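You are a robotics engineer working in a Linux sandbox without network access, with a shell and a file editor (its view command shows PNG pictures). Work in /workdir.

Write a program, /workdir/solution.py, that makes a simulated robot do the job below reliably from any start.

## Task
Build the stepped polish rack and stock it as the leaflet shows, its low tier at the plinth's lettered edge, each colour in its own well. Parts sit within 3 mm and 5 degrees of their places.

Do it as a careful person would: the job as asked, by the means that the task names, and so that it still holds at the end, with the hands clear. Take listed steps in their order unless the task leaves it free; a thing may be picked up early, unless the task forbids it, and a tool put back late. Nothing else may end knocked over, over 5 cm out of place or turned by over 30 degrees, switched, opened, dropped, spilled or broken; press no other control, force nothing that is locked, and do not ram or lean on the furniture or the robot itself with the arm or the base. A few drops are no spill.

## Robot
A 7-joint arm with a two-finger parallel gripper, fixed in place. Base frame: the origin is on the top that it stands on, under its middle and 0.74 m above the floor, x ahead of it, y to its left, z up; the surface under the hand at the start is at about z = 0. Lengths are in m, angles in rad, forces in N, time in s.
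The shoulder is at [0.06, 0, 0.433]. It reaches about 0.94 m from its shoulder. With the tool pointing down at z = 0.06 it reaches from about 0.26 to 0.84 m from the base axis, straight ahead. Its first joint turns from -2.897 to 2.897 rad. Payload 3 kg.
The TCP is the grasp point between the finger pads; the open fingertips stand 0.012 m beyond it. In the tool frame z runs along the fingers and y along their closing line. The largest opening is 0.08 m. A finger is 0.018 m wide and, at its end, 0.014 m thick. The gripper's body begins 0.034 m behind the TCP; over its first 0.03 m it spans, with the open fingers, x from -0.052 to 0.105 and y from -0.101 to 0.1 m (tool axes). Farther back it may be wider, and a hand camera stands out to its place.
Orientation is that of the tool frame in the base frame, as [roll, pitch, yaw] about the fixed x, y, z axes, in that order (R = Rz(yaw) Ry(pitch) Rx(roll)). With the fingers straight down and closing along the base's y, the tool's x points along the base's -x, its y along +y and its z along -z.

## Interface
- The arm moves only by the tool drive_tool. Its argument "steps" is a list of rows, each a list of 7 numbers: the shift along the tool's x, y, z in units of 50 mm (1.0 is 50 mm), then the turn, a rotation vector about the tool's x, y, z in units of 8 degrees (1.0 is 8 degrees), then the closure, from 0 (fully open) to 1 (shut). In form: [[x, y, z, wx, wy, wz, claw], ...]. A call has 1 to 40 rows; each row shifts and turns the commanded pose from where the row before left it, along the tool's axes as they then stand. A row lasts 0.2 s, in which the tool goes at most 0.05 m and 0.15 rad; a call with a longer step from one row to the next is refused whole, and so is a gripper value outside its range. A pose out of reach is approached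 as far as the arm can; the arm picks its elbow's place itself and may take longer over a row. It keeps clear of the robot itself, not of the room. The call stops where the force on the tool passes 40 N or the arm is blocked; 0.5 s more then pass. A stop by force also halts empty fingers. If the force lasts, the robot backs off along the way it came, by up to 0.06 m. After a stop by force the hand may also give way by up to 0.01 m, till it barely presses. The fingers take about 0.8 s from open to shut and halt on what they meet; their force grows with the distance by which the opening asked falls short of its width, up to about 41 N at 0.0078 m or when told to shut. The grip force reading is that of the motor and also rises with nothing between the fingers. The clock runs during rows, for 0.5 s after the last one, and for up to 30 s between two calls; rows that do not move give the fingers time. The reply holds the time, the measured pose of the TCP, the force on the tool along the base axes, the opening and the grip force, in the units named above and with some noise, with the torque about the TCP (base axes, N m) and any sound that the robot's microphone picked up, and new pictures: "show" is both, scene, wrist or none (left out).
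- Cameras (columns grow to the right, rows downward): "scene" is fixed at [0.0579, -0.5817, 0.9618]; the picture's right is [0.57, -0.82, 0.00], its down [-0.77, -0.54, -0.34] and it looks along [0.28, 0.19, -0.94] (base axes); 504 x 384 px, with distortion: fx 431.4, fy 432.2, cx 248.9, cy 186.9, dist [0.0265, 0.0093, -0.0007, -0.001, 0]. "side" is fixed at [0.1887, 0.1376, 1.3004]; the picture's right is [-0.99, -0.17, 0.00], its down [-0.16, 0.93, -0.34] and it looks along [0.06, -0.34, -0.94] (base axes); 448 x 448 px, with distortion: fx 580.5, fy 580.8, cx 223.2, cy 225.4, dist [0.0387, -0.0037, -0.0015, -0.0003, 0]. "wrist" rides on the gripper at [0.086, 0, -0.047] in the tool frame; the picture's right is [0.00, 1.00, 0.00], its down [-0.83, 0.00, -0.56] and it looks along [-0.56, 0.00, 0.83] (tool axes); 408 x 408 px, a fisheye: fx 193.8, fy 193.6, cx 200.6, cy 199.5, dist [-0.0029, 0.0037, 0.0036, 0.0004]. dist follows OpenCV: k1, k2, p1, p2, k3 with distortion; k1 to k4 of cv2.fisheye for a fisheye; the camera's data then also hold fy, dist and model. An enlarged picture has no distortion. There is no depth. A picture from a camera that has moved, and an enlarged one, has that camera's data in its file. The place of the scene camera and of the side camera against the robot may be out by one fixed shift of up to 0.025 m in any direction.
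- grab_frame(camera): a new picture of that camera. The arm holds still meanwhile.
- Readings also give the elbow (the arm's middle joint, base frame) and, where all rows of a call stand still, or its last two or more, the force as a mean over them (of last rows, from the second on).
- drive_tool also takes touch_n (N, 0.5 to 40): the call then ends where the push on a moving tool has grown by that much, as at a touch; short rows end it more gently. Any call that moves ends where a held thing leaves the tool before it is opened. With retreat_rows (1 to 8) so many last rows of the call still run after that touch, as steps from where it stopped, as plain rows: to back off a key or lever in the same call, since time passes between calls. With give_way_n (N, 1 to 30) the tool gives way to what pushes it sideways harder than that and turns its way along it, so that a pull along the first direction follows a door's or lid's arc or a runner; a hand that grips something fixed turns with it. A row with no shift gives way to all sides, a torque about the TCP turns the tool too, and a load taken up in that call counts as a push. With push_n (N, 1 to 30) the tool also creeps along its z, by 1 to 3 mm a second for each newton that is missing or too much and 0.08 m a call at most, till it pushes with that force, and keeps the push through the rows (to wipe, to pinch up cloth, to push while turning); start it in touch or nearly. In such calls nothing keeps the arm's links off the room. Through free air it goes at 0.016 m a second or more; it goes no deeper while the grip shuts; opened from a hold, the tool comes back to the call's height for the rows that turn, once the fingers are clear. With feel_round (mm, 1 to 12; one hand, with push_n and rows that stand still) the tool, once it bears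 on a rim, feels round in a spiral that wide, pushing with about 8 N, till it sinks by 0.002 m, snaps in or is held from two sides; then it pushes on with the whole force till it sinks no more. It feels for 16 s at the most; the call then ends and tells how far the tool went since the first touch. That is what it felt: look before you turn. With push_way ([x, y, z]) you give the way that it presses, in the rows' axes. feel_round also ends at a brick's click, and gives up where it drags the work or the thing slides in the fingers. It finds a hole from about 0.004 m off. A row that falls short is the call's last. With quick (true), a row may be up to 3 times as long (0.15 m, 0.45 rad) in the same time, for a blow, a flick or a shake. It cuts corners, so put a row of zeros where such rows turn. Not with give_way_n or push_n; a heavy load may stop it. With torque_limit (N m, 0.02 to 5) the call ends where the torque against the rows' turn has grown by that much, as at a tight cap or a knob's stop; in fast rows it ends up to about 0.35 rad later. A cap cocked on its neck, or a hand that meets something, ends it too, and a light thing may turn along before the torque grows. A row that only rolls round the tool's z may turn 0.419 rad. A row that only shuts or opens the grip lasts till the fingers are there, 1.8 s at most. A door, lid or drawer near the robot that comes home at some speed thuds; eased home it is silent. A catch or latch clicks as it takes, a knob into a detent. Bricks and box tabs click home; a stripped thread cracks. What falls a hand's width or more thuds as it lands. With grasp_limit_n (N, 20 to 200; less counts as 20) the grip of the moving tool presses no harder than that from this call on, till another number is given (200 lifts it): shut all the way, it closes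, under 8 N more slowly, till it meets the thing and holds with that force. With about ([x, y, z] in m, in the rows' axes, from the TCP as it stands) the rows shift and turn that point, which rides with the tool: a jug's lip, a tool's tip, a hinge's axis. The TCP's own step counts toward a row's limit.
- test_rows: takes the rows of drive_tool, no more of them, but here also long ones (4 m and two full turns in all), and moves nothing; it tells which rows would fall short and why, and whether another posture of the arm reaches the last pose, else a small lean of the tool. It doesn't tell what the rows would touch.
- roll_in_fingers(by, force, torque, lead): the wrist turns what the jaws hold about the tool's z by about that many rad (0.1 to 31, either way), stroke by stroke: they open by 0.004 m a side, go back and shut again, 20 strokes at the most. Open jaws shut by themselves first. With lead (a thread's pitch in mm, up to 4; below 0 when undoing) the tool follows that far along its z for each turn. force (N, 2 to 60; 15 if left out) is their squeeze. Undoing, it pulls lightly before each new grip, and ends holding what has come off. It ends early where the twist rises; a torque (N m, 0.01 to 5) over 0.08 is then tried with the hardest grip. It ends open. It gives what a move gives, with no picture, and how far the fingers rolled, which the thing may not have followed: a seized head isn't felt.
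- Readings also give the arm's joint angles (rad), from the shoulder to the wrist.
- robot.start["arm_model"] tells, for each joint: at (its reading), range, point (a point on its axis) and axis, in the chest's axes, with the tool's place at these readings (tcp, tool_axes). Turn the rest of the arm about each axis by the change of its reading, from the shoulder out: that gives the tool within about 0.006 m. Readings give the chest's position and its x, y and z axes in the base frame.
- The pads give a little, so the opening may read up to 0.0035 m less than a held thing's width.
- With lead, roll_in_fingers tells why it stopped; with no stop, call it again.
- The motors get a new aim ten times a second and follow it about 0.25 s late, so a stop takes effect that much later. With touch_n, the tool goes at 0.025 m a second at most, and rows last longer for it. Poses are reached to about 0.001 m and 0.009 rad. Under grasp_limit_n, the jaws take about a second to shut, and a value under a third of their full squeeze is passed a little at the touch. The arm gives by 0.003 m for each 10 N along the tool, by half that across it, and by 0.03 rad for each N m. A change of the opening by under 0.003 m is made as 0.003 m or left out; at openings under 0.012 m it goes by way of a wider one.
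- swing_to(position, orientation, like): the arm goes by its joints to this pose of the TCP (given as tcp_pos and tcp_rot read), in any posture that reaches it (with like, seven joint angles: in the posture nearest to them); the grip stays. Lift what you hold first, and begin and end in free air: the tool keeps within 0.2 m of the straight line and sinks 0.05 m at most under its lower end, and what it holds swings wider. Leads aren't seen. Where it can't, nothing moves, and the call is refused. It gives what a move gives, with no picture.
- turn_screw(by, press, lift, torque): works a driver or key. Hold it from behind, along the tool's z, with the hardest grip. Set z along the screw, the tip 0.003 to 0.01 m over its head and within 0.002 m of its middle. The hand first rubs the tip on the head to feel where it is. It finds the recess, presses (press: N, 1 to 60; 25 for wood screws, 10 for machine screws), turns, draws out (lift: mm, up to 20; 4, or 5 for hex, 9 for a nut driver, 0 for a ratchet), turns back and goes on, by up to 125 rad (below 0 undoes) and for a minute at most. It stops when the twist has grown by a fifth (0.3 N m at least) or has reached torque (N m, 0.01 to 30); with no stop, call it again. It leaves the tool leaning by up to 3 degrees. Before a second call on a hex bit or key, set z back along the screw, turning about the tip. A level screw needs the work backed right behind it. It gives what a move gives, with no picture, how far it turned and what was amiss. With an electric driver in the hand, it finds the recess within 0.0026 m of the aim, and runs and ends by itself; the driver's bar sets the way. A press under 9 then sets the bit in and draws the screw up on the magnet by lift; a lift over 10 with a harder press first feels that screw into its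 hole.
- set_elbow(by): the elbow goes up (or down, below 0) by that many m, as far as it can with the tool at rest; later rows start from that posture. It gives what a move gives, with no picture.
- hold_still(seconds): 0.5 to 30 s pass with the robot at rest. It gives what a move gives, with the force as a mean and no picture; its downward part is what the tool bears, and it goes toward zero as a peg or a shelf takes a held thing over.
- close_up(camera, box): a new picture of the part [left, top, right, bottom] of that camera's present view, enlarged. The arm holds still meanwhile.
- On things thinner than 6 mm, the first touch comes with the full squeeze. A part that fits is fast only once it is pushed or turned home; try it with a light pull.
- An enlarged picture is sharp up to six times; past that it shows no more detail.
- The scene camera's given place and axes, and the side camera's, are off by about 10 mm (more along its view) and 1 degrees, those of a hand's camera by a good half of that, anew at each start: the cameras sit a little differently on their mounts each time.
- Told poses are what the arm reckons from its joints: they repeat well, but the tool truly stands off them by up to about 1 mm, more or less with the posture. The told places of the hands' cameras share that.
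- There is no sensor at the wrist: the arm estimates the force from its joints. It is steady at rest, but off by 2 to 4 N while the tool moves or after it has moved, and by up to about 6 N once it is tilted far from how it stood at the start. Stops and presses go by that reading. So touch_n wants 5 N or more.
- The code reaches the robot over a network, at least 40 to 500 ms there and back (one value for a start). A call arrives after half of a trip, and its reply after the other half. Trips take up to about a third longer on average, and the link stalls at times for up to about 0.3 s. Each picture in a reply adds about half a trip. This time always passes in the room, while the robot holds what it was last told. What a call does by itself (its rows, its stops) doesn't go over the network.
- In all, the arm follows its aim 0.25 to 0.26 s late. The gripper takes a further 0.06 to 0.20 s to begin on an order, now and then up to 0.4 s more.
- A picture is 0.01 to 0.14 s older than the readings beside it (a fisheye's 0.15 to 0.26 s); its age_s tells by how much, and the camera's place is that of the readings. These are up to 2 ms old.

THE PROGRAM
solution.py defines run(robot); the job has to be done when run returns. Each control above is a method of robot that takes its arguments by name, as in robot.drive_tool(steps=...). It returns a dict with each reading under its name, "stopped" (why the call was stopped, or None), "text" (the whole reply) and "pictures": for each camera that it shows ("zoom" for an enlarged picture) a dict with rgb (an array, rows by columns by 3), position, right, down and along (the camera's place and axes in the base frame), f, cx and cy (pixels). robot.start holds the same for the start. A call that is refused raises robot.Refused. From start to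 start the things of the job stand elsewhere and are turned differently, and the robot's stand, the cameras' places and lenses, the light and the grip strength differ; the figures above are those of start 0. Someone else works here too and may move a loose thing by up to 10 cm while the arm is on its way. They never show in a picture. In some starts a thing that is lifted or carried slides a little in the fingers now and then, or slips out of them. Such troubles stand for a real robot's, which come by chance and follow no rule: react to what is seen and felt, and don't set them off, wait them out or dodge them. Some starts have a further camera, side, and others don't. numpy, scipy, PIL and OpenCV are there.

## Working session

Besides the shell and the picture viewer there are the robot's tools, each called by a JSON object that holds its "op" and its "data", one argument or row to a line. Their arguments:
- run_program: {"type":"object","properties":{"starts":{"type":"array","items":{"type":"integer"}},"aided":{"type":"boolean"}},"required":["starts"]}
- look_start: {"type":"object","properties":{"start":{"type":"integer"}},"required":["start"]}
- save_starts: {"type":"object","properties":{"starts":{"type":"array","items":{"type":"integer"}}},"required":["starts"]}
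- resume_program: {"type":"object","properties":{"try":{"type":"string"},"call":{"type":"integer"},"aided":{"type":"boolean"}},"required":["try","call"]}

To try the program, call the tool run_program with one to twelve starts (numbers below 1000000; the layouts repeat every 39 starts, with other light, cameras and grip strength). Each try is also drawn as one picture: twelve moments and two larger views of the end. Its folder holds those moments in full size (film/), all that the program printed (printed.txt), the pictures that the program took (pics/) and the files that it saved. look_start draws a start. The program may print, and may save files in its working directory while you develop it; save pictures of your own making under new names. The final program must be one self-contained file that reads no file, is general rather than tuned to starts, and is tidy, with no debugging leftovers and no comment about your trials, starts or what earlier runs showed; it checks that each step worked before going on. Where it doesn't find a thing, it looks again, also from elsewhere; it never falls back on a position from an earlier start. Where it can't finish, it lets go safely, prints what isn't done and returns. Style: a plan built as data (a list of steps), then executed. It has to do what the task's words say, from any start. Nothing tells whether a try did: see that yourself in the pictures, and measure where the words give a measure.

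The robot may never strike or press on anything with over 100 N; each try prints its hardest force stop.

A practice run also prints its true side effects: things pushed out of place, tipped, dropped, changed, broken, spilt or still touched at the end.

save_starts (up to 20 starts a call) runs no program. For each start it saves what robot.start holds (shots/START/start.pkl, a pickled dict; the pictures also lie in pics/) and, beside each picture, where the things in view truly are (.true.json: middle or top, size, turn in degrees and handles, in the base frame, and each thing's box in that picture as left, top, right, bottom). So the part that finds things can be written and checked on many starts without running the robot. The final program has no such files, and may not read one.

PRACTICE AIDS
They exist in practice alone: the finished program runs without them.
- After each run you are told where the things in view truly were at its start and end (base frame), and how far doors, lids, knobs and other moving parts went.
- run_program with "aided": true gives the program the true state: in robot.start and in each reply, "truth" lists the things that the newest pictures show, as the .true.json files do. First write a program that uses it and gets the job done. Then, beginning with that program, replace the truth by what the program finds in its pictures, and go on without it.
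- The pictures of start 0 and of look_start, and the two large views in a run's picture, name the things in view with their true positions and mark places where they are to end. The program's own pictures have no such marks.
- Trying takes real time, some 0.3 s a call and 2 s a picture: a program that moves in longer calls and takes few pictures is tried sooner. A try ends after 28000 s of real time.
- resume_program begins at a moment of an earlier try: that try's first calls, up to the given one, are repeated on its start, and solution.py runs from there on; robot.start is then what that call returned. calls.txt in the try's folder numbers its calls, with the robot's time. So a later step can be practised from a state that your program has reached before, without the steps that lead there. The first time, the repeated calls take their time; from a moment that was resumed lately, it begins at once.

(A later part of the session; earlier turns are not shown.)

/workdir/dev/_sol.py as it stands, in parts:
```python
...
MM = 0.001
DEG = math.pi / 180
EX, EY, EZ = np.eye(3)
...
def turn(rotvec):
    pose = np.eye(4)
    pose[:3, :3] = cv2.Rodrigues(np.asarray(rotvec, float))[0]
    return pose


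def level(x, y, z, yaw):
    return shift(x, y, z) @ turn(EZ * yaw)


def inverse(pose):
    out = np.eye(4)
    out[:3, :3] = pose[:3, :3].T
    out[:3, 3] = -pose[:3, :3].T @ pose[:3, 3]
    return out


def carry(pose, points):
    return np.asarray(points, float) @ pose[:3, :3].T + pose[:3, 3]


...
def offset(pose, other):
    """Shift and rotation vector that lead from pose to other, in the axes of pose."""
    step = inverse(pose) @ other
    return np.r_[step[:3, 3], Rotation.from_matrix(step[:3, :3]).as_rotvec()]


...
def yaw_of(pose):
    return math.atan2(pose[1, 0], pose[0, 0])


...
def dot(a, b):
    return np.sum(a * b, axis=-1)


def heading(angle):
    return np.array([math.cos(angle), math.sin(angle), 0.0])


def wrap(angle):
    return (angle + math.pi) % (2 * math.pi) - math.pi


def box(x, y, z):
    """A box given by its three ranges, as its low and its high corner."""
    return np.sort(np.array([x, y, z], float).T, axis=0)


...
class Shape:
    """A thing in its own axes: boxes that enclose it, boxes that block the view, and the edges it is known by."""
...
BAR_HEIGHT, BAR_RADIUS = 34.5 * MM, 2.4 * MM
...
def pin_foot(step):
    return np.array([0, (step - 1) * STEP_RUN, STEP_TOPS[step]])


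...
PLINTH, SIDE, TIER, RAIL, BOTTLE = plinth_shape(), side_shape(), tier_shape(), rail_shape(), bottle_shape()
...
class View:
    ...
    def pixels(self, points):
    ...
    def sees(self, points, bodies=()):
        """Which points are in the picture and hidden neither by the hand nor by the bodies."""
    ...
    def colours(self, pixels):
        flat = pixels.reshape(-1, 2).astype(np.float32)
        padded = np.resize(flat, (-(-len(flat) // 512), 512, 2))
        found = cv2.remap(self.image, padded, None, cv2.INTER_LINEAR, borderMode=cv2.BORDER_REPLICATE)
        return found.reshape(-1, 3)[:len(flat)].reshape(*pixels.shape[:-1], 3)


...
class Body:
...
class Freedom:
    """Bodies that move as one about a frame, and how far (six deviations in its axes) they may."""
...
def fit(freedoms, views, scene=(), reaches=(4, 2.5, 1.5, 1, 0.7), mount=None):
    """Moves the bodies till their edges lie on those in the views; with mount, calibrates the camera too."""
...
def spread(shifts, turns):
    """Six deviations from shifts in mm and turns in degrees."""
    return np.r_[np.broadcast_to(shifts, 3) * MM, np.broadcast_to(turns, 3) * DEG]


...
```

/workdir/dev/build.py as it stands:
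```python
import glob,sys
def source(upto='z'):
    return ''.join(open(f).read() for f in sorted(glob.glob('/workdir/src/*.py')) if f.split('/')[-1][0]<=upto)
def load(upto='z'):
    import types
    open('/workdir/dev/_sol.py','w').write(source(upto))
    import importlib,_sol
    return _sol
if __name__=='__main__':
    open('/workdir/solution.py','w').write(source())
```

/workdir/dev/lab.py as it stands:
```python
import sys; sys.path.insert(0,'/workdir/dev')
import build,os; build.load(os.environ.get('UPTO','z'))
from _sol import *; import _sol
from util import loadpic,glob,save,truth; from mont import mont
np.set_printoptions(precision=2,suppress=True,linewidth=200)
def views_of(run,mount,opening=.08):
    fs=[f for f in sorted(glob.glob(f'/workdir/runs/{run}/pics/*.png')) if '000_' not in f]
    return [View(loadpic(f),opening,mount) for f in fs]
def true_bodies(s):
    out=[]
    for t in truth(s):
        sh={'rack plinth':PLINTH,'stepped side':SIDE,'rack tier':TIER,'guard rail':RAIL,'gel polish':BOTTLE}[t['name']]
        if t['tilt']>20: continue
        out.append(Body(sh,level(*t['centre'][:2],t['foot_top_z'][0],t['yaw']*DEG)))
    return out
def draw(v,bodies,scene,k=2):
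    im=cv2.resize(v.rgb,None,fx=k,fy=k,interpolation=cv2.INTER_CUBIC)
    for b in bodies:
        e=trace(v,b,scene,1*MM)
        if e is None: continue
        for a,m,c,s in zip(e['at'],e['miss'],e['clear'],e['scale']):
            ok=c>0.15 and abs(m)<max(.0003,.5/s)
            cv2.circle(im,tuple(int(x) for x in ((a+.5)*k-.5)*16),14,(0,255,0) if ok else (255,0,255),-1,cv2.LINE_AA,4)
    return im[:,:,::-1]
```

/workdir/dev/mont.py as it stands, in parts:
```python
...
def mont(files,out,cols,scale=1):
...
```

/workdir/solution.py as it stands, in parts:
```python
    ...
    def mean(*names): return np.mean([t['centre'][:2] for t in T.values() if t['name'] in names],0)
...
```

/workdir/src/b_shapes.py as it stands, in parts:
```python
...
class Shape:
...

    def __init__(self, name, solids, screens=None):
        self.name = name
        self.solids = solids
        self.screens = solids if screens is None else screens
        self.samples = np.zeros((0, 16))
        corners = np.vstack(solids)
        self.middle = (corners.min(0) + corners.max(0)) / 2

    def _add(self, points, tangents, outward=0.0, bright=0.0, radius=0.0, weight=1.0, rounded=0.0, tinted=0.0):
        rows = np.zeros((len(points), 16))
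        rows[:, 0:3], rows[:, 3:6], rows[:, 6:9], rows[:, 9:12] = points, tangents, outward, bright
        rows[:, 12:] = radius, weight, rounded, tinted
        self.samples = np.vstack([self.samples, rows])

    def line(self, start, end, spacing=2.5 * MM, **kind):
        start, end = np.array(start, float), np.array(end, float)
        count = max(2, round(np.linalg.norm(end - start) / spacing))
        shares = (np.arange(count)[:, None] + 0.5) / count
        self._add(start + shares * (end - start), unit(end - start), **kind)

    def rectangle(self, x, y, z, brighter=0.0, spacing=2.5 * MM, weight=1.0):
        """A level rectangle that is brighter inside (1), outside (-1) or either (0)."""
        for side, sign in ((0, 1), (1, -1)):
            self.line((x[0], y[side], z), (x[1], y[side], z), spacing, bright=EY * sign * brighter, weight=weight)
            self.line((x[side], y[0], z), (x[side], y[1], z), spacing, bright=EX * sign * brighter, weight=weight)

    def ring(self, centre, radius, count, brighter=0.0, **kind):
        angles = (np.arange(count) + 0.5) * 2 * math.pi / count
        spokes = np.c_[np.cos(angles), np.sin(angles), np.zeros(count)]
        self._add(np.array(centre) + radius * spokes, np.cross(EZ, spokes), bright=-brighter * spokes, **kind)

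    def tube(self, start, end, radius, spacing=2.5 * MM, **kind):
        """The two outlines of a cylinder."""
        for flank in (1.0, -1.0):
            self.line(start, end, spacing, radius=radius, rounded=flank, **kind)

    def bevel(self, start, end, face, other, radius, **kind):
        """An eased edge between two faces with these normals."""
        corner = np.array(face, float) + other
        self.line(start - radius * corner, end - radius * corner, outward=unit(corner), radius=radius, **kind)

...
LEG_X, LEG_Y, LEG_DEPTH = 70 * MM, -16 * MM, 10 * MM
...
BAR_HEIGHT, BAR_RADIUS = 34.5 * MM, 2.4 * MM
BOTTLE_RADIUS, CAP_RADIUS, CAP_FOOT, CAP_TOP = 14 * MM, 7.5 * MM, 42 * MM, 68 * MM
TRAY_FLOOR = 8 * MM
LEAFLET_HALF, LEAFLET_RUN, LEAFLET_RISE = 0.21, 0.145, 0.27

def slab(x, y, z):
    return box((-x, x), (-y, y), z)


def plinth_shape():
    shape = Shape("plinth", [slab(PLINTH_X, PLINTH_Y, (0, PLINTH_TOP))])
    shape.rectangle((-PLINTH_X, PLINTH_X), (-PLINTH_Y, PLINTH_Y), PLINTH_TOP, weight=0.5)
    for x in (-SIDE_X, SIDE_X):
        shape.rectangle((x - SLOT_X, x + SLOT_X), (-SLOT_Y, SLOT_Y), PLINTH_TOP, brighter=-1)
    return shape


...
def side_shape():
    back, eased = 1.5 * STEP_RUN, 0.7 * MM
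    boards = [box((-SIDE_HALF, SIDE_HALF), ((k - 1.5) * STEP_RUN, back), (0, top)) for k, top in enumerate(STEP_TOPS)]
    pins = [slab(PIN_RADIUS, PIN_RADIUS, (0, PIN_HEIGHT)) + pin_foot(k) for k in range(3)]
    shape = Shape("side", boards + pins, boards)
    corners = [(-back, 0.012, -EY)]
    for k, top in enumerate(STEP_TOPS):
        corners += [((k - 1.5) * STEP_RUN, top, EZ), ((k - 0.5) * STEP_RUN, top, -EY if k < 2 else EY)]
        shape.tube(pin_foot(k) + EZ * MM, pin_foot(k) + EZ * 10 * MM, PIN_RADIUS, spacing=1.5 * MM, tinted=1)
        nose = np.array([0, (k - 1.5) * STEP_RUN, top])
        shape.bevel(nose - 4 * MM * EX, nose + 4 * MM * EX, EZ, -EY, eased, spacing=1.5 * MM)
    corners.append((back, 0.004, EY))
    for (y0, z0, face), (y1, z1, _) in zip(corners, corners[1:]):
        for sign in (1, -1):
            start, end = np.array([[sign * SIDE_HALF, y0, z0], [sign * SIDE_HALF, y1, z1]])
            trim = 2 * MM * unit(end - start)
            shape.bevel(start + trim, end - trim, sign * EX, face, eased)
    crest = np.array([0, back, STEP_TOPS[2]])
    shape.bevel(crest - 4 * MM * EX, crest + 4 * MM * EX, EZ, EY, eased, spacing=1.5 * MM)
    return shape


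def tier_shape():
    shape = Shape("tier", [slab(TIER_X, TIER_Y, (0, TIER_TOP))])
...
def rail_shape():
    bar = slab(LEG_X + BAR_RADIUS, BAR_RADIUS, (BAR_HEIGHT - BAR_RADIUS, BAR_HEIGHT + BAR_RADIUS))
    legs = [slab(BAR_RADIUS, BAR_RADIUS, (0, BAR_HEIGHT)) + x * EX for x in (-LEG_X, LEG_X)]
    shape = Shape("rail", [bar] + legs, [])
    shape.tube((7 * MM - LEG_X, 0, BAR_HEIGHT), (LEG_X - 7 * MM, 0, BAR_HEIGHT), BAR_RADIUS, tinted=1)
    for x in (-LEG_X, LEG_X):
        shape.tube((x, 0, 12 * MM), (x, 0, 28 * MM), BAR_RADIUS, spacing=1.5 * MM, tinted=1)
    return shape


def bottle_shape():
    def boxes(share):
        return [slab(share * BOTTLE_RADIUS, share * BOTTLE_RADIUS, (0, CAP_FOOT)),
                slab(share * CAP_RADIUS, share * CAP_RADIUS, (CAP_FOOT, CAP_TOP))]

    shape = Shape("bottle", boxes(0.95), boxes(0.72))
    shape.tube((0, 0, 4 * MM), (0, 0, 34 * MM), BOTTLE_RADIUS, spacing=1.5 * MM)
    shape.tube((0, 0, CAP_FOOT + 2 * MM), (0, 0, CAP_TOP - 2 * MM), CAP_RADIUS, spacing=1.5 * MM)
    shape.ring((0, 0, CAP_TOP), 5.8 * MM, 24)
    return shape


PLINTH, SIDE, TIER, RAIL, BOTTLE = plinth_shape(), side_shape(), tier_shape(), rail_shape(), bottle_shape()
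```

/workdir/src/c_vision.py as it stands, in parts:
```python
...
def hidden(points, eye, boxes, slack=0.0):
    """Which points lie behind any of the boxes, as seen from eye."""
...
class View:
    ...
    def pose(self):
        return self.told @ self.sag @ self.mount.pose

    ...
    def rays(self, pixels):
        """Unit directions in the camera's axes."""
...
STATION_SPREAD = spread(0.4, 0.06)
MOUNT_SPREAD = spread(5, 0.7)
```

View /workdir/view/a.png

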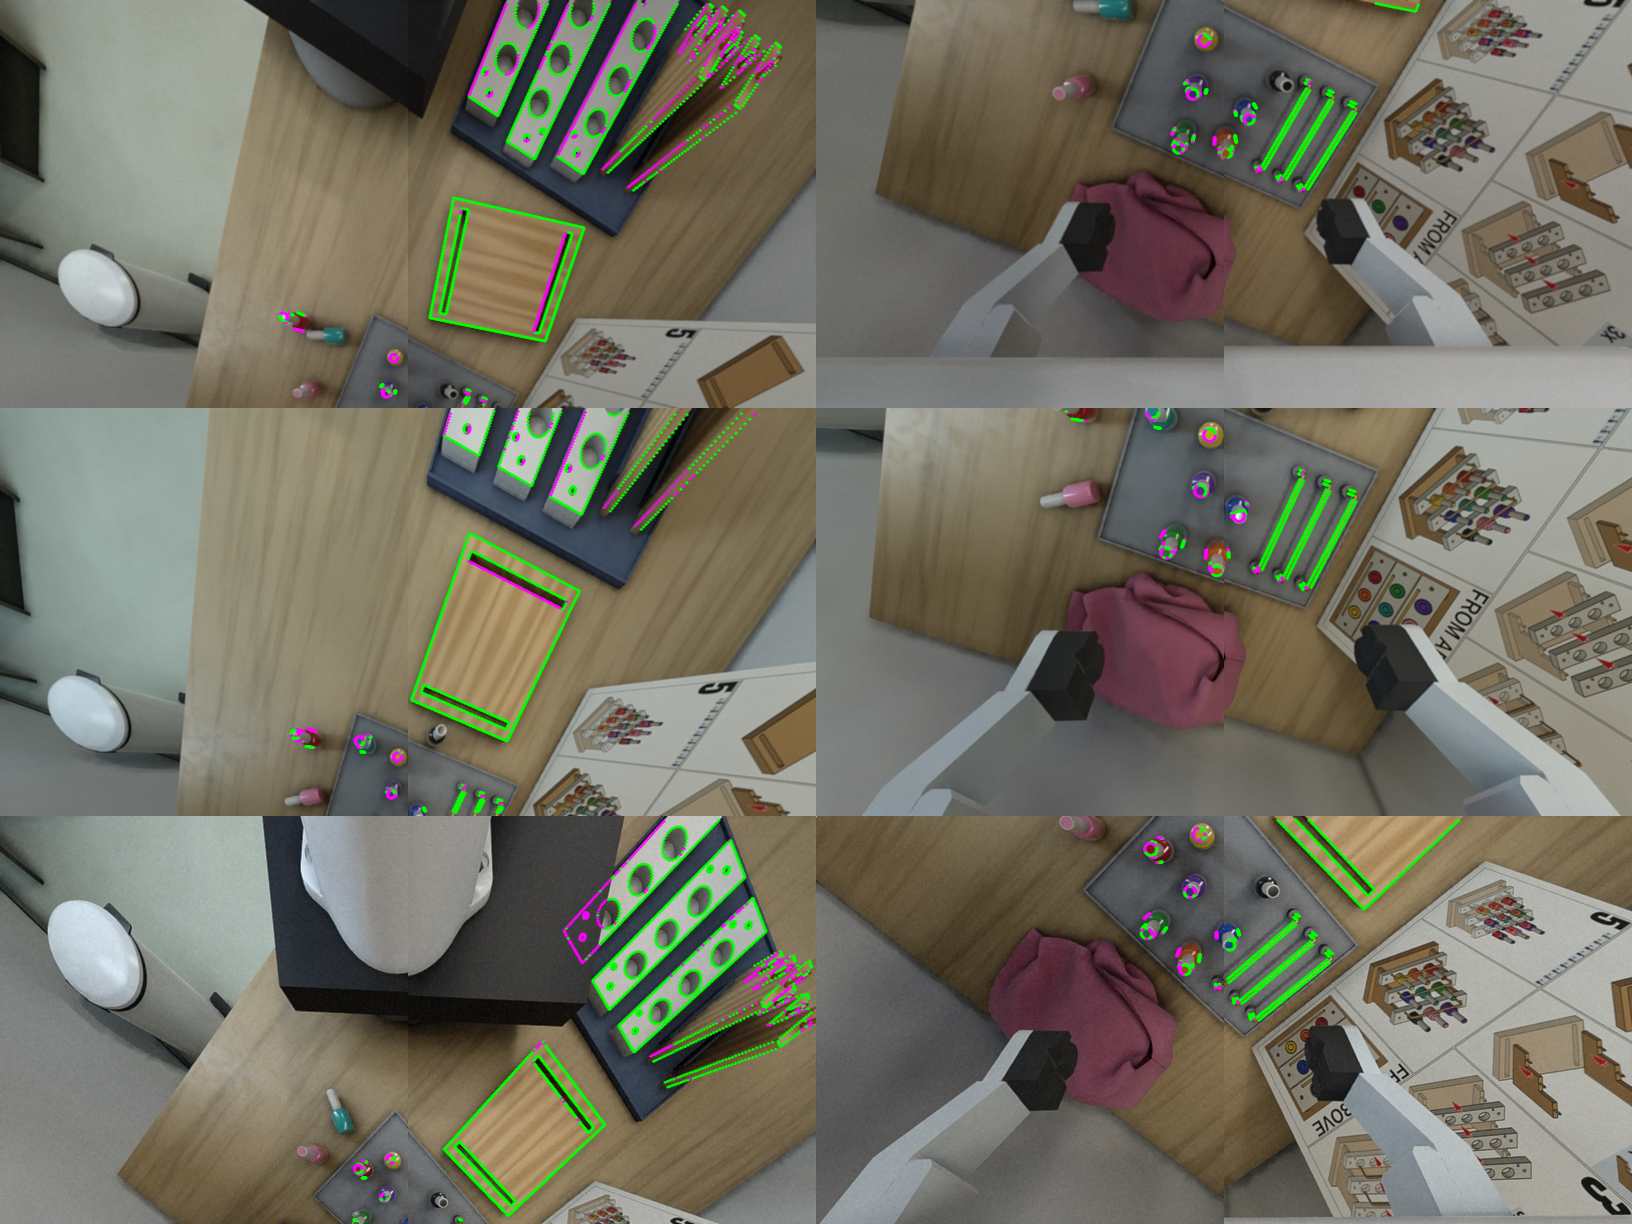

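```bash
cd /workdir && cat > dev/t6.py <<'E'
from lab import *
def hs(c):
    L=np.log(c+0.03); a=(L[...,0]-L[...,1])/2**.5; b=(L[...,0]+L[...,1]-2*L[...,2])/6**.5
    return np.degrees(np.arctan2(b,a)),np.hypot(a,b),L.mean(-1)
ims=[];cal={}
for s in (9,10,12,16,2,30):
    M=Body(None,np.eye(4)); V=views_of(f'008_start{s}',M); B=true_bodies(s)
    big=[b for b in B if b.shape in (PLINTH,TIER)]
    fit([Freedom([b],b.pose,spread((.5,.5,.2),(.05,.05,.5))) for b in big],V,B,(12,12,8,6,4,3,2,1.5,1),M)
    cal[s]=M.pose
    Fv=[v for v in V if v.bend is not None]
    ti=[b for b in B if b.shape is TIER]
    P=np.vstack([carry(b.pose,[[x,-.017,.015] for x in (-.05,0,.05)]) for b in ti]); v=Fv[1]; W=np.median(v.colours(v.pixels(P)),0)
    out=[]
    for b in B:
        if b.shape is BOTTLE:
            C=[]
            for v in Fv[2:]:
                a=np.arange(12)*math.pi/6; P=carry(b.pose,np.vstack([np.c_[.0105*np.cos(a),.0105*np.sin(a),np.full(12,z)] for z in (.012,.026)]))
                ok=v.sees(P,[Body(Shape('c',BOTTLE.screens[1:]),b.pose)]+[o for o in B if o is not b]); C.append(v.colours(v.pixels(P))[ok]/W)
            c=np.median(np.vstack(C),0); out.append((*hs(c),c))
    print(s,' '.join('[%4.0f %.2f %.1f]'%o[:3] for o in sorted(out,key=lambda o:o[0])))
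    def at(P,vs): return '[%4.0f %.2f %.1f]'%hs(np.median(np.vstack([v.colours(v.pixels(P))[v.sees(P)] for v in vs]),0)/W)
    pl=[b for b in B if b.shape is PLINTH][0]; si=[b for b in B if b.shape is SIDE]; ra=[b for b in B if b.shape is RAIL]
    print('   plinth',at(carry(pl.pose,[[x,y,.019] for x in (-.03,0,.03) for y in (-.03,0,.03)]),Fv),'side',at(np.vstack([carry(b.pose,[pin_foot(k)+EY*d for k in range(3) for d in (-.014,.014)]) for b in si]),Fv[:2]),
      'rail',at(np.vstack([carry(b.pose,[[x,0,BAR_HEIGHT] for x in np.arange(-.06,.06,.01)]) for b in ra]),Fv[3:]),'grey',at(carry(ra[0].pose,[[x,.018,0] for x in (-.04,0,.04)]),Fv[3:]),
      'blue',at(carry(ti[0].pose,[[x,.037,0] for x in (-.04,0,.04)]),Fv[:2]),'cap',at(np.array([b.place+EZ*.052 for b in B if b.shape is BOTTLE]),Fv[2:3]))
    c=np.mean([b.place for b in B if b.shape is BOTTLE],0); u=Fv[3].pixels(c).astype(int)
    ims.append(cv2.resize(Fv[3].rgb[u[1]-60:u[1]+60,u[0]-75:u[0]+75,::-1],None,fx=3.5,fy=3.5,interpolation=cv2.INTER_CUBIC))
mont(ims,'/workdir/view/a.png',3,1.0)
import pickle; pickle.dump(cal,open('/workdir/dev/cal.pkl','wb'))
E
python3 dev/t6.py
```

```text
9 [-107 0.77 -1.1] [ -63 0.52 -0.9] [  37 0.72 -1.1] [  54 0.69 -0.9] [  80 0.54 -0.5] [ 154 0.43 -1.2]
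   plinth [  67 0.36 -0.2] side [  68 0.38 -0.7] rail [  73 0.32 -0.4] grey [  55 0.05 -0.6] blue [-114 0.27 -1.3] cap [  25 0.02 -0.4]
10 [-152 0.47 -0.8] [-109 0.69 -1.0] [ -59 0.45 -0.8] [  26 0.70 -1.0] [  56 0.72 -0.8] [  80 0.57 -0.4] [ 164 0.38 -1.0]
   plinth [  66 0.35 -0.2] side [  67 0.37 -0.5] rail [  74 0.30 -0.3] grey [  12 0.04 -0.4] blue [-114 0.29 -1.1] cap [  35 0.05 -0.3]
12 [-151 0.60 -0.9] [-111 0.76 -1.0] [ -54 0.41 -0.8] [  37 0.82 -1.2] [  60 0.86 -0.8] [  82 0.68 -0.6] [ 151 0.54 -1.1]
   plinth [  68 0.37 -0.3] side [  70 0.36 -0.5] rail [  75 0.37 -0.3] grey [  65 0.05 -0.5] blue [-116 0.22 -1.1] cap [  69 0.09 -0.4]
16 [-150 0.51 -0.8] [-111 0.67 -1.0] [ -62 0.42 -0.8] [  38 0.78 -1.1] [  55 0.79 -0.9] [  81 0.58 -0.5] [ 157 0.48 -1.1]
   plinth [  67 0.36 -0.2] side [  67 0.37 -0.5] rail [  73 0.34 -0.4] grey [  -3 0.01 -0.5] blue [-112 0.30 -1.1] cap [  64 0.09 -0.2]
2 [-159 0.46 -1.0] [-106 0.73 -1.2] [ -57 0.41 -0.7] [  37 0.92 -1.2] [  56 0.86 -1.0] [  81 0.84 -0.7] [ 152 0.53 -1.2]
   plinth [  68 0.40 -0.3] side [  69 0.42 -0.6] rail [  74 0.37 -0.4] grey [  66 0.03 -0.5] blue [-111 0.22 -1.2] cap [  66 0.10 -0.4]
30 [-108 0.73 -1.0] [ -60 0.48 -0.8] [  29 0.58 -0.9] [  57 0.78 -0.9] [  82 0.67 -0.5] [ 158 0.49 -1.1]
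   plinth [  68 0.33 -0.2] side [  69 0.40 -0.5] rail [  75 0.32 -0.3] grey [  61 0.07 -0.4] blue [-111 0.25 -1.1] cap [  57 0.06 -0.3]
```

View /workdir/view/a.png

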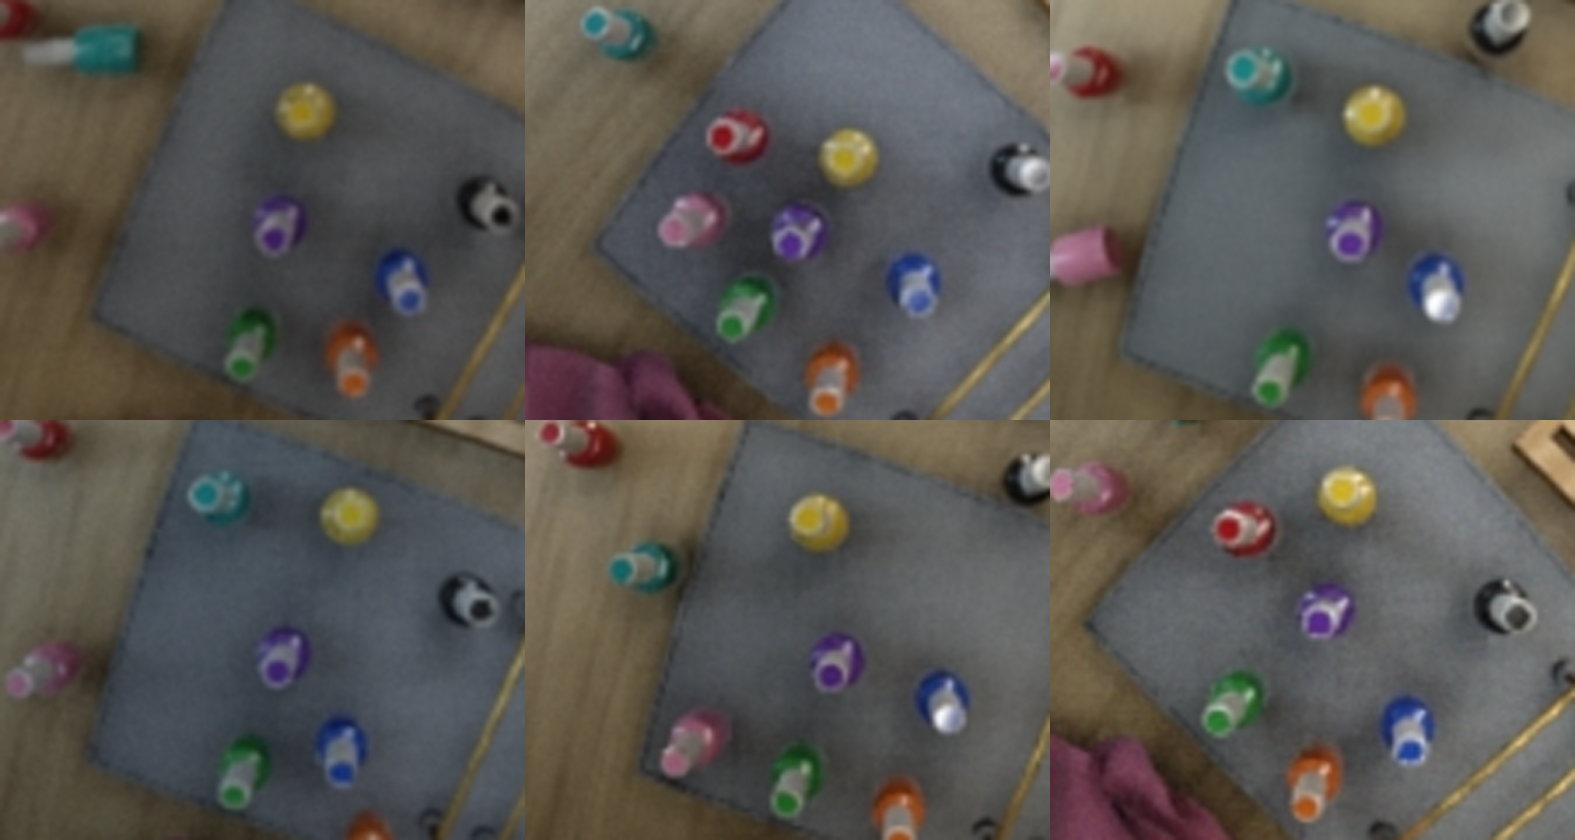

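```bash
cd /workdir && python3 - <<'E'
s=open('src/b_shapes.py').read()
s=s.replace('''    def __init__(self, name, solids, screens=None):
        self.name = name
        self.solids = solids
        self.screens = solids if screens is None else screens
        self.samples = np.zeros((0, 16))
        corners = np.vstack(solids)
        self.middle = (corners.min(0) + corners.max(0)) / 2
''','''    def __init__(self, name, solids, screens=None):
        self.name = name
        self.solids = solids
        self.screens = solids if screens is None else screens
        self.samples = np.zeros((0, 16))
        self.patches = []
        self.corners = np.array([corner for solid in solids for corner in itertools.product(*solid.T)])
        self.middle = (self.corners.min(0) + self.corners.max(0)) / 2

    def patch(self, points, tone, weight):
        """Points that show this tone, or with a weight below zero, that lie beside the thing and don't."""
        self.patches += [(np.array(point, float), tone, weight / len(points)) for point in points]
''')
s=s.replace('''def slab(x, y, z):
    return box((-x, x), (-y, y), z)
''','''def slab(x, y, z):
    return box((-x, x), (-y, y), z)


def circle(radius, z, count):
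    return np.array([radius * heading(2 * math.pi * k / count) + z * EZ for k in range(count)])
''')
s=s.replace('''    shape.bevel(crest - 4 * MM * EX, crest + 4 * MM * EX, EZ, EY, eased, spacing=1.5 * MM)
''','''    shape.bevel(crest - 4 * MM * EX, crest + 4 * MM * EX, EZ, EY, eased, spacing=1.5 * MM)
    shape.patch([pin_foot(k) + y * EY for k in range(3) for y in (-0.017, 0.017)], "wood", 0.4)
    shape.patch([(0, y, 0.01) for y in (-0.068, -0.05, 0.05, 0.068)], "wood", 0.3)
    shape.patch([(x, y, 0.01) for x in (-0.014, 0.014) for y in (-0.085, -0.06, 0.085)], "wood", -0.4)
''')
s=s.replace('''        shape.tube((x, 0, 12 * MM), (x, 0, 28 * MM), BAR_RADIUS, spacing=1.5 * MM, tinted=1)
''','''        shape.tube((x, 0, 12 * MM), (x, 0, 28 * MM), BAR_RADIUS, spacing=1.5 * MM, tinted=1)
    along = np.linspace(4 * MM - LEG_X, LEG_X - 4 * MM, 12)
    shape.patch([(x, 0, BAR_HEIGHT) for x in along], "brass", 1.0)
    shape.patch([(x, y, BAR_HEIGHT) for x in along[1::2] for y in (-0.009, 0.009)], "brass", -1.0)
''')
s=s.replace('''    shape.ring((0, 0, CAP_TOP), 5.8 * MM, 24)
    return shape

''','''    shape.ring((0, 0, CAP_TOP), 5.8 * MM, 24)
    shape.patch(np.vstack([circle(0.010, 0.01, 6), circle(0.010, 0.03, 6)]), "polish", 1.0)
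    shape.patch(np.vstack([circle(0.022, 0.01, 8), circle(0.022, 0.03, 8)]), "polish", -1.0)
    shape.patch(np.vstack([circle(0.005, 0.05, 4), circle(0.005, 0.058, 4)]), "white", 0.25)
    return shape


def leaflet_shape():
    slope, length = math.atan2(LEAFLET_RISE, LEAFLET_RUN), math.hypot(LEAFLET_RISE, LEAFLET_RUN)
    shape = Shape("leaflet", [box((-LEAFLET_HALF, LEAFLET_HALF), (0, length), (-0.01, 0))])
    shape.rectangle((-LEAFLET_HALF, LEAFLET_HALF), (0, length), 0, brighter=1, spacing=6 * MM)
    shape.line((-LEAFLET_HALF, 0, 0), (LEAFLET_HALF, 0, 0), 6 * MM, bright=EY)
    across = np.linspace(0.008 - LEAFLET_HALF, LEAFLET_HALF - 0.008, 8)
    shape.patch([(x, y, 0) for x in across for y in (0.008, 0.12)], "white", 0.4)
    shape.patch([(x, -0.012, 0) for x in across] + [(x, 0.01, 0) for x in across[[0, -1]] * 1.12], "white", -0.4)
    shape.rests = [turn(EX * slope)]
    return shape

''')
s=s.replace("BOTTLE = plinth_shape(), side_shape(), tier_shape(), rail_shape(), bottle_shape()","BOTTLE = plinth_shape(), side_shape(), tier_shape(), rail_shape(), bottle_shape()\nLEAFLET = leaflet_shape()")
s=s.replace("        self.patches = []\n","        self.patches = []\n        self.rests = [np.eye(4)]\n")
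open('src/b_shapes.py','w').write(s)
c=open('src/c_vision.py').read()
c=c.replace("MOUNT_SPREAD = spread(5, 0.7)","MOUNT_SPREAD = spread((5, 5, 9), 0.6)")
open('src/c_vision.py','w').write(c)
E
cat > src/d_finding.py <<'E'


# ---------------------------------------------------------------- finding things

# Tones by hue and its leeway (degrees), range of saturation, and range of log brightness against a tier's white.
TONES = {"red": (31, 11, (0.5, 9), (-9, 9)), "orange": (55, 8, (0.58, 9), (-9, 9)), "yellow": (83, 9, (0.46, 9), (-9, 9)),
         "green": (157, 22, (0.25, 9), (-9, 9)), "teal": (-154, 18, (0.28, 9), (-9, 9)), "blue": (-108, 15, (0.47, 9), (-9, 9)),
         "purple": (-59, 18, (0.28, 9), (-9, 9)), "pink": (3, 18, (0.17, 0.5), (-0.85, 9)), "black": (0, 999, (-9, 0.25), (-9, -1.2)),
         "wood": (68, 14, (0.22, 9), (-9, 9)), "brass": (75, 14, (0.2, 9), (-0.9, 9)), "white": (0, 999, (-9, 0.17), (-0.6, 9))}
CELL = 2.5 * MM


def tone_of(rgb, name):
    """How well colours, with white at one, match a tone: from 0 to 1."""
    def within(value, limits, softness):
        return np.clip(0.5 + np.minimum(value - limits[0], limits[1] - value) / softness, 0, 1)

    hue, leeway, saturation, brightness = TONES[name]
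    red, green, blue = np.moveaxis(np.log(rgb + 0.03), -1, 0)
    a, b = (red - green) / math.sqrt(2), (red + green - 2 * blue) / math.sqrt(6)
    return (within(wrap(np.arctan2(b, a) - hue * DEG) / DEG, (-leeway, leeway), 8) * within(np.hypot(a, b), saturation, 0.14)
            * within((red + green + blue) / 3, brightness, 0.35))


class Chart:
    """Views laid over one another on level planes, in a square of cells round a centre."""

    def __init__(self, views, centre, reach, white):
        self.views, self.white = views, white
        self.corner = np.asarray(centre[:2]) - reach
        self.count = int(2 * reach / CELL)
        self.layers, self.tones = {}, {}
        self.masks = []
        for view in views:
            pixels = np.stack(np.meshgrid(*(np.arange(1.5, side, 4) for side in view.size)), -1)
            clear = view.sees(carry(view.pose, view.rays(pixels.reshape(-1, 2)))).reshape(pixels.shape[:2])
            clear = ndimage.binary_erosion(clear, border_value=1).astype(np.float32)
            self.masks.append(cv2.resize(clear, tuple(view.size)))

    def layer(self, z):
        """The views' colours and shares at this height, and the mean maps of their edges."""
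        if z not in self.layers:
            steps = np.arange(self.count) * CELL
            points = np.stack(np.meshgrid(self.corner[0] + steps, self.corner[1] + steps, [z], indexing="ij"), -1)[:, :, 0]
            colours, shares, edges = [], [], []
            for view, mask in zip(self.views, self.masks):
                pixels = view.pixels(points).astype(np.float32)
                sight = view.pose[:3, 3] - points
                sharpness = np.minimum(view.focal[0] * CELL * sight[..., 2] / dot(sight, sight), 1.5).astype(np.float32)
                shares.append(cv2.remap(mask, pixels, None, cv2.INTER_LINEAR) * sharpness ** 2)
                smooth = cv2.GaussianBlur(view.image, (0, 0), max(0.3, 0.3 * view.focal[0] * CELL / sight[0, 0, 2]))
                colours.append(cv2.remap(smooth, pixels, None, cv2.INTER_LINEAR) / self.white)
                logs = cv2.GaussianBlur(np.log(colours[-1] + 0.1), (0, 0), 0.6)
                gx, gy = np.gradient(logs, axis=(0, 1))
                lx, ly = gx.mean(2), gy.mean(2)
                xx, yy, xy = (gx * gx).mean(2), (gy * gy).mean(2), (gx * gy).mean(2)
                size, energy = np.sqrt(lx * lx + ly * ly + 0.1 ** 2), xx + yy + 0.05 ** 2
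                edges.append(np.array([lx / size, ly / size, (xx - yy) / energy, 2 * xy / energy]))
            shares = np.array(shares) / (sum(shares) + 0.1)
            self.layers[z] = colours, shares, sum(s * e for s, e in zip(shares, edges))
        return self.layers[z]

    def tone(self, z, name):
        if (z, name) not in self.tones:
            colours, shares, _ = self.layer(z)
            self.tones[z, name] = sum(s * tone_of(c, name) for c, s in zip(colours, shares)).astype(np.float32)
        return self.tones[z, name]

    def sweep(self, shape, rest, colour, count):
        """The count likeliest poses of a shape that rests in this way, with their scores."""
        def height(point):
            return round((point[2] + TRAY_FLOOR / 2) / 0.004) * 0.004

        above = carry(inverse(rest), EZ * 10)
        points, tangents, bright, weight, _ = shape.edges(above)
        keep = np.flatnonzero((np.abs(tangents @ rest[2, :3]) < 0.1) & ~hidden(points, above, shape.screens, 0.5 * MM))
        keep = keep[::max(1, len(keep) // 50)]
        worth = (0.3 if shape is BOTTLE else 0.6 if shape.patches else 1.0) * weight[keep] / weight[keep].sum()
        points, tangents, bright = carry(rest, points[keep]), tangents[keep] @ rest[:3, :3].T, bright[keep] @ rest[:3, :3].T
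        patches = [(carry(rest, point), colour if tone == "polish" else tone, w) for point, tone, w in shape.patches]
        patches = [(point, self.tone(height(np.maximum(point, 0)), tone), w) for point, tone, w in patches]
        radius = np.linalg.norm(carry(rest, shape.corners)[:, :2], axis=1).max()
        yaws = [0.0] if radius < 0.02 else np.linspace(0, 2 * math.pi, int(2 * math.pi * radius / 0.006), endpoint=False)
        best, best_yaw = np.zeros((2, self.count, self.count), np.float32)
        for yaw in yaws:
            spun = turn(EZ * yaw)[:3, :3]
            terms = list(patches)
            for point, tangent, lit, w in zip(points, tangents @ spun.T, bright @ spun.T, worth):
                maps = self.layer(height(point))[2]
                if lit.any():
                    terms += [(point, maps[0], w * lit[0]), (point, maps[1], w * lit[1])]
                else:
                    terms += [(point, maps[2], w * (tangent[1] ** 2 - tangent[0] ** 2)), (point, maps[3], -2 * w * tangent[0] * tangent[1])]
            score = np.zeros_like(best)
            for point, chart, w in terms:
                i, j = np.clip(np.round(spun[:2] @ point / CELL).astype(int), 1 - self.count, self.count - 1)
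                part = score[max(0, -i):self.count - max(0, i), max(0, -j):self.count - max(0, j)]
                cv2.scaleAdd(chart[max(0, i):self.count + min(0, i), max(0, j):self.count + min(0, j)], float(w), part, part)
            best_yaw[score > best] = yaw
            best = np.maximum(best, score)
        peaks = np.argwhere((best == ndimage.maximum_filter(best, 13)) & (best > 0.1))
        peaks = sorted(map(tuple, peaks), key=lambda peak: -best[peak])[:count]
        return [(level(*(self.corner + np.array(peak) * CELL), 0, best_yaw[peak]) @ rest, float(best[peak])) for peak in peaks]
E
cat > dev/t7.py <<'E'
from lab import *
import time,pickle
cal=pickle.load(open('/workdir/dev/cal.pkl','rb'))
COL="red orange yellow green teal blue purple pink black".split()
for s in map(int,sys.argv[1:]):
    M=Body(None,cal[s]); V=[v for v in views_of(f'008_start{s}',M) if v.bend is not None]; B=true_bodies(s)
    ti=[b for b in B if b.shape is TIER]; pl=[b for b in B if b.shape is PLINTH][0]
    P=np.vstack([carry(b.pose,[[x,-.017,.015] for x in (-.05,0,.05)]) for b in ti]); v=V[1]; W=np.median(v.colours(v.pixels(P)),0)
    C=Chart(V,pl.place,.55,W)
    def rep(sh,rest,col,n):
        t=time.time(); R=C.sweep(sh,rest,col,n); o=[]
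        for p,sc in R:
            T=[b for b in B if b.shape is sh]
            if T:
                b=min(T,key=lambda b:np.linalg.norm((b.place-p[:3,3])[:2])); d=np.linalg.norm((b.place-p[:3,3])[:2])*1000
            else: d=99
            o.append('%.2f'%sc+('(%.0fmm %.0f)'%(d,wrap(yaw_of(p)-yaw_of(b.pose))/DEG if sh is not BOTTLE else 0) if d<15 else '[%.0f,%.0f]'%tuple(p[:2,3]*1000)))
        return '%s %.1fs '%(col or sh.name,time.time()-t)+' '.join(o)
    print('--',s)
    for sh,n in ((PLINTH,2),(TIER,5),(SIDE,4),(RAIL,5),(LEAFLET,2)): print(rep(sh,sh.rests[0],None,n))
    print(' | '.join(rep(BOTTLE,np.eye(4),c,2) for c in COL))
E
python3 dev/t7.py 9 10 12
```

```text
-- 9
plinth 0.6s 0.71(0mm 179) 0.31[211,40]
tier 0.5s 0.84(2mm -0) 0.80(1mm -1) 0.79(2mm -1) 0.50[271,-7] 0.47[346,13]
side 1.1s 0.95(1mm 0) 0.85(1mm 0) 0.65[406,-152] 0.62[394,-632]
rail 0.3s 1.14(4mm -179) 1.10(2mm -179) 1.04(4mm -179) 0.79[396,62] 0.65[474,-395]
leaflet 1.5s 0.46[506,-408] 0.41[504,-340]
red 0.5s 0.98(3mm 0) 0.35[21,-70] | orange 0.0s 0.70(2mm 0) 0.42(3mm 0) | yellow 0.0s 0.90(2mm 0) 0.42(3mm 0) | green 0.0s 0.87(2mm 0) 0.42(3mm 0) | teal 0.0s 0.83[124,-425] 0.42(3mm 0) | blue 0.0s 0.73(1mm 0) 0.42(3mm 0) | purple 0.0s 0.95(2mm 0) 0.42(3mm 0) | pink 0.0s 0.87[119,-530] 0.57[414,-738] | black 0.0s 0.90[346,-410] 0.49[384,108]
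-- 10
plinth 0.6s 0.73(0mm -0) 0.34[-2,372]
tier 0.5s 0.81(1mm -0) 0.80(1mm -0) 0.80(2mm -0) 0.46[-20,407] 0.46[48,337]
side 1.0s 0.90(2mm -1) 0.79(3mm -1) 0.61[573,17] 0.61[453,-216]
rail 0.3s 1.28(4mm -180) 1.28(3mm -180) 1.27(5mm -180) 0.67[573,122] 0.65[108,452]
leaflet 1.4s 0.50[495,199] 0.44[458,237]
red 0.4s 0.73(2mm 0) 0.39[358,74] | orange 0.0s 0.73(4mm 0) 0.39[358,74] | yellow 0.0s 0.82(2mm 0) 0.47[638,104] | green 0.0s 0.81(2mm 0) 0.39[358,74] | teal 0.0s 0.91(2mm 0) 0.39[358,74] | blue 0.0s 0.73(1mm 0) 0.39[358,74] | purple 0.0s 0.90(2mm 0) 0.39[358,74] | pink 0.0s 0.96[385,-91] 0.53[633,-53] | black 0.0s 0.79[360,74] 0.63[-245,177]
-- 12
plinth 0.6s 0.63(3mm -179) 0.37[295,-107]
tier 0.5s 0.83(1mm -1) 0.83(2mm -1) 0.80(2mm -1) 0.49[203,-41] 0.48[275,-137]
side 1.0s 0.96(1mm 0) 0.84(1mm 0) 0.65[155,103] 0.63[455,-629]
rail 0.3s 1.20(1mm -179) 1.16(1mm -179) 1.12(4mm -179) 0.72[328,-269] 0.70[400,-87]
leaflet 1.4s 0.49[510,-554] 0.41[508,-506]
red 0.4s 0.83(0mm 0) 0.43(1mm 0) | orange 0.0s 0.88(1mm 0) 0.43(1mm 0) | yellow 0.0s 0.97(0mm 0) 0.43(1mm 0) | green 0.0s 0.81(3mm 0) 0.43(1mm 0) | teal 0.0s 0.96(3mm 0) 0.43(1mm 0) | blue 0.0s 0.87(1mm 0) 0.38[305,-499] | purple 0.0s 0.93(2mm 0) 0.43(1mm 0) | pink 0.0s 0.94[138,-684] 0.55[253,-774] | black 0.0s 0.63[305,-499] 0.61[190,23]
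```

```bash
cd /workdir && cat > dev/t8.py <<'E'
from lab import *
import pickle
cal=pickle.load(open('/workdir/dev/cal.pkl','rb'))
ims=[]
for s in (9,10,12,16,2,30):
    M=Body(None,cal[s]); VV=views_of(f'008_start{s}',M); V=[v for v in VV if v.bend is not None]; B=true_bodies(s)
    pl=[b for b in B if b.shape is PLINTH][0]
    C=Chart(V,pl.place,.55,np.array([170,172,168.]))
    p,sc=C.sweep(LEAFLET,LEAFLET.rests[0],None,1)[0]
    L=math.hypot(LEAFLET_RISE,LEAFLET_RUN)
    # four separate edges
    parts=[]
    for a,b,br in (((-.2,0,0),(.2,0,0),EY),((-.2,L,0),(.2,L,0),-EY),((-.21,0.01,0),(-.21,L-.01,0),EX),((.21,.01,0),(.21,L-.01,0),-EX)):
        sh=Shape('e',LEAFLET.solids,[]); sh.line(a,b,.004,bright=br); parts.append(Body(sh,p.copy()))
    b=Body(LEAFLET,p.copy()); fit([Freedom([b],b.pose,spread((10,10,10),(5,.1,3)))],VV,B,(15,12,10,8,6,4,3,2))
    print(s,round(sc,2),b.place*1000,yaw_of(b.pose)/DEG,math.asin(b.pose[2,1])/DEG,b.support)
    for q in parts:
        q.pose=b.pose.copy(); fit([Freedom([q],b.pose,spread((10,10,10),(3,.1,.1)))],VV,B,(8,6,4,3,2)); print('    ',offset(b.pose,q.pose)*1000,round(q.support,2),end='')
    print()
    if s in (9,10,12): ims+=[draw(V[2],[b],[],1),draw(V[3],[b],[],1),draw(VV[-1],[b],[],1)]
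mont(ims,'/workdir/view/a.png',3,1.0)
E
python3 dev/t8.py
```

```text
Traceback (most recent call last):
  File "/workdir/dev/t8.py", line 9, in <module>
    p,sc=C.sweep(LEAFLET,LEAFLET.rests[0],None,1)[0]
         ~~~~~~~^^^^^^^^^^^^^^^^^^^^^^^^^^^^^^^^^
  File "/workdir/dev/_sol.py", line 600, in sweep
    cv2.scaleAdd(chart[max(0, i):self.count + min(0, i), max(0, j):self.count + min(0, j)], float(w), part, part)
    ~~~~~~~~~~~~^^^^^^^^^^^^^^^^^^^^^^^^^^^^^^^^^^^^^^^^^^^^^^^^^^^^^^^^^^^^^^^^^^^^^^^^^^^^^^^^^^^^^^^^^^^^^^^^^
cv2.error: OpenCV(4.12.0) /io/opencv/modules/core/src/matmul.dispatch.cpp:645: error: (-215:Assertion failed) type == _src2.type() in function 'scaleAdd'
```

View /workdir/view/a.png

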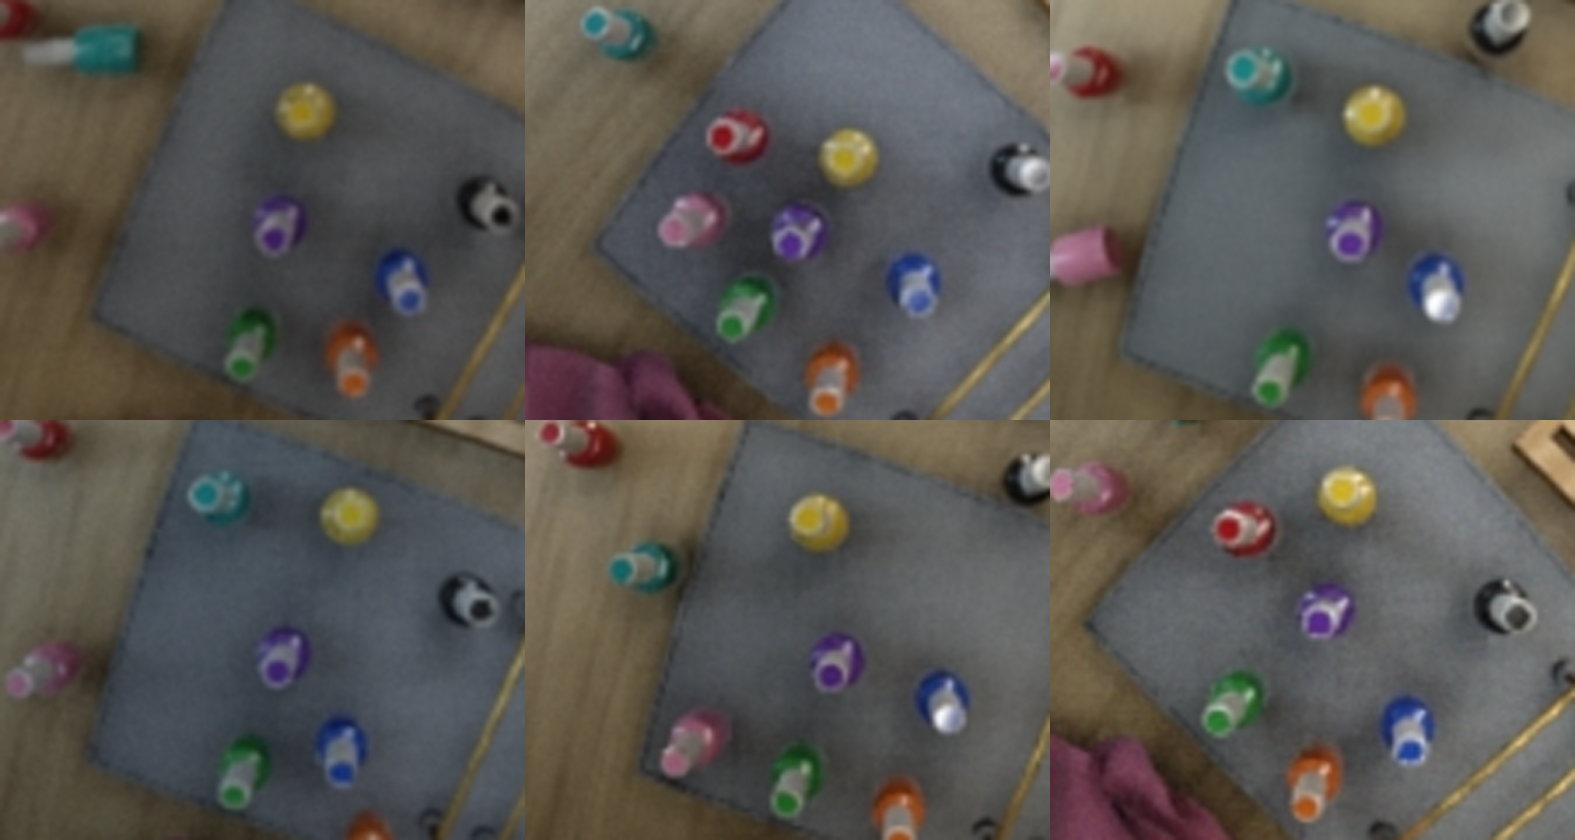

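```bash
cd /workdir && sed -i 's/self.views, self.white = views, white/self.views, self.white = views, np.float32(white)/' src/d_finding.py && python3 dev/t8.py
```

```text
9 0.44 [ 506.81 -401.84    1.79] -87.71386225490656 59.67769456332272 0.9563008130081301
     [-0.    0.11  0.29  0.   -0.62 -0.11] 0.99     [0. 0. 0. 0. 0. 0.] 0.0     [ 0.12 -0.   -0.28  1.77 -0.    1.41] 0.99     [ 0.15  0.    5.84  5.07 -0.04  0.  ] 0.93
10 0.49 [496.93 199.69   4.91] -44.81136458513819 60.05576916359364 0.9975328947368421
     [-0.   -0.96 -1.71  0.    0.22  0.07] 1.0     [0. 0. 0. 0. 0. 0.] 0.0     [-0.14 -0.    0.32 -5.15  0.   -0.39] 0.99     [ 0.59 -0.   -0.68  0.46  0.   -0.23] 0.99
12 0.49 [ 510.06 -551.98    4.96] -90.02847577028602 59.773239440256035 0.9970958373668926
     [-0.   -0.14 -0.26  0.   -0.16  0.09] 0.99     [ 0.  0.  0. -0.  0.  0.] 0.0     [-0.26  0.   -0.67  2.8  -0.   -1.08] 0.99     [ 0.76 -0.   -0.87  9.88  0.01 -0.04] 0.97
16 0.43 [ 510.66 -545.5     5.25] -90.15947654024869 59.62259359880336 0.9972451790633609
     [-0.   -0.02  0.    0.   -0.21  0.05] 1.0     [0. 0. 0. 0. 0. 0.] 0.0     [-0.25 -0.   -1.06  6.04 -0.01 -1.01] 0.99     [-2.75 -0.    3.01  5.74 -0.02 -0.01] 0.96
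2 0.47 [ 503.56 -529.47    3.51] -88.97295016395528 59.8855955839418 0.957843137254902
     [-0.    1.5   2.74 -0.   -0.46 -0.46] 0.99     [ 0.  0.  0.  0.  0. -0.] 0.0     [ 0.18  0.   -0.42  3.66 -0.    1.2 ] 0.99     [ 2.14  0.    2.76  1.72 -0.02 -0.01] 0.94
30 0.5 [486.71 225.7    4.91] -44.9552118245244 60.06390921826554 0.9959116925592805
     [-0.   -2.25 -4.29  0.    0.03 -0.05] 1.0     [0. 0. 0. 0. 0. 0.] 0.0     [-0.14 -0.    0.16 -4.16  0.    0.09] 0.99     [ 0.45 -0.   -0.43 -0.74  0.   -0.07] 0.99
```

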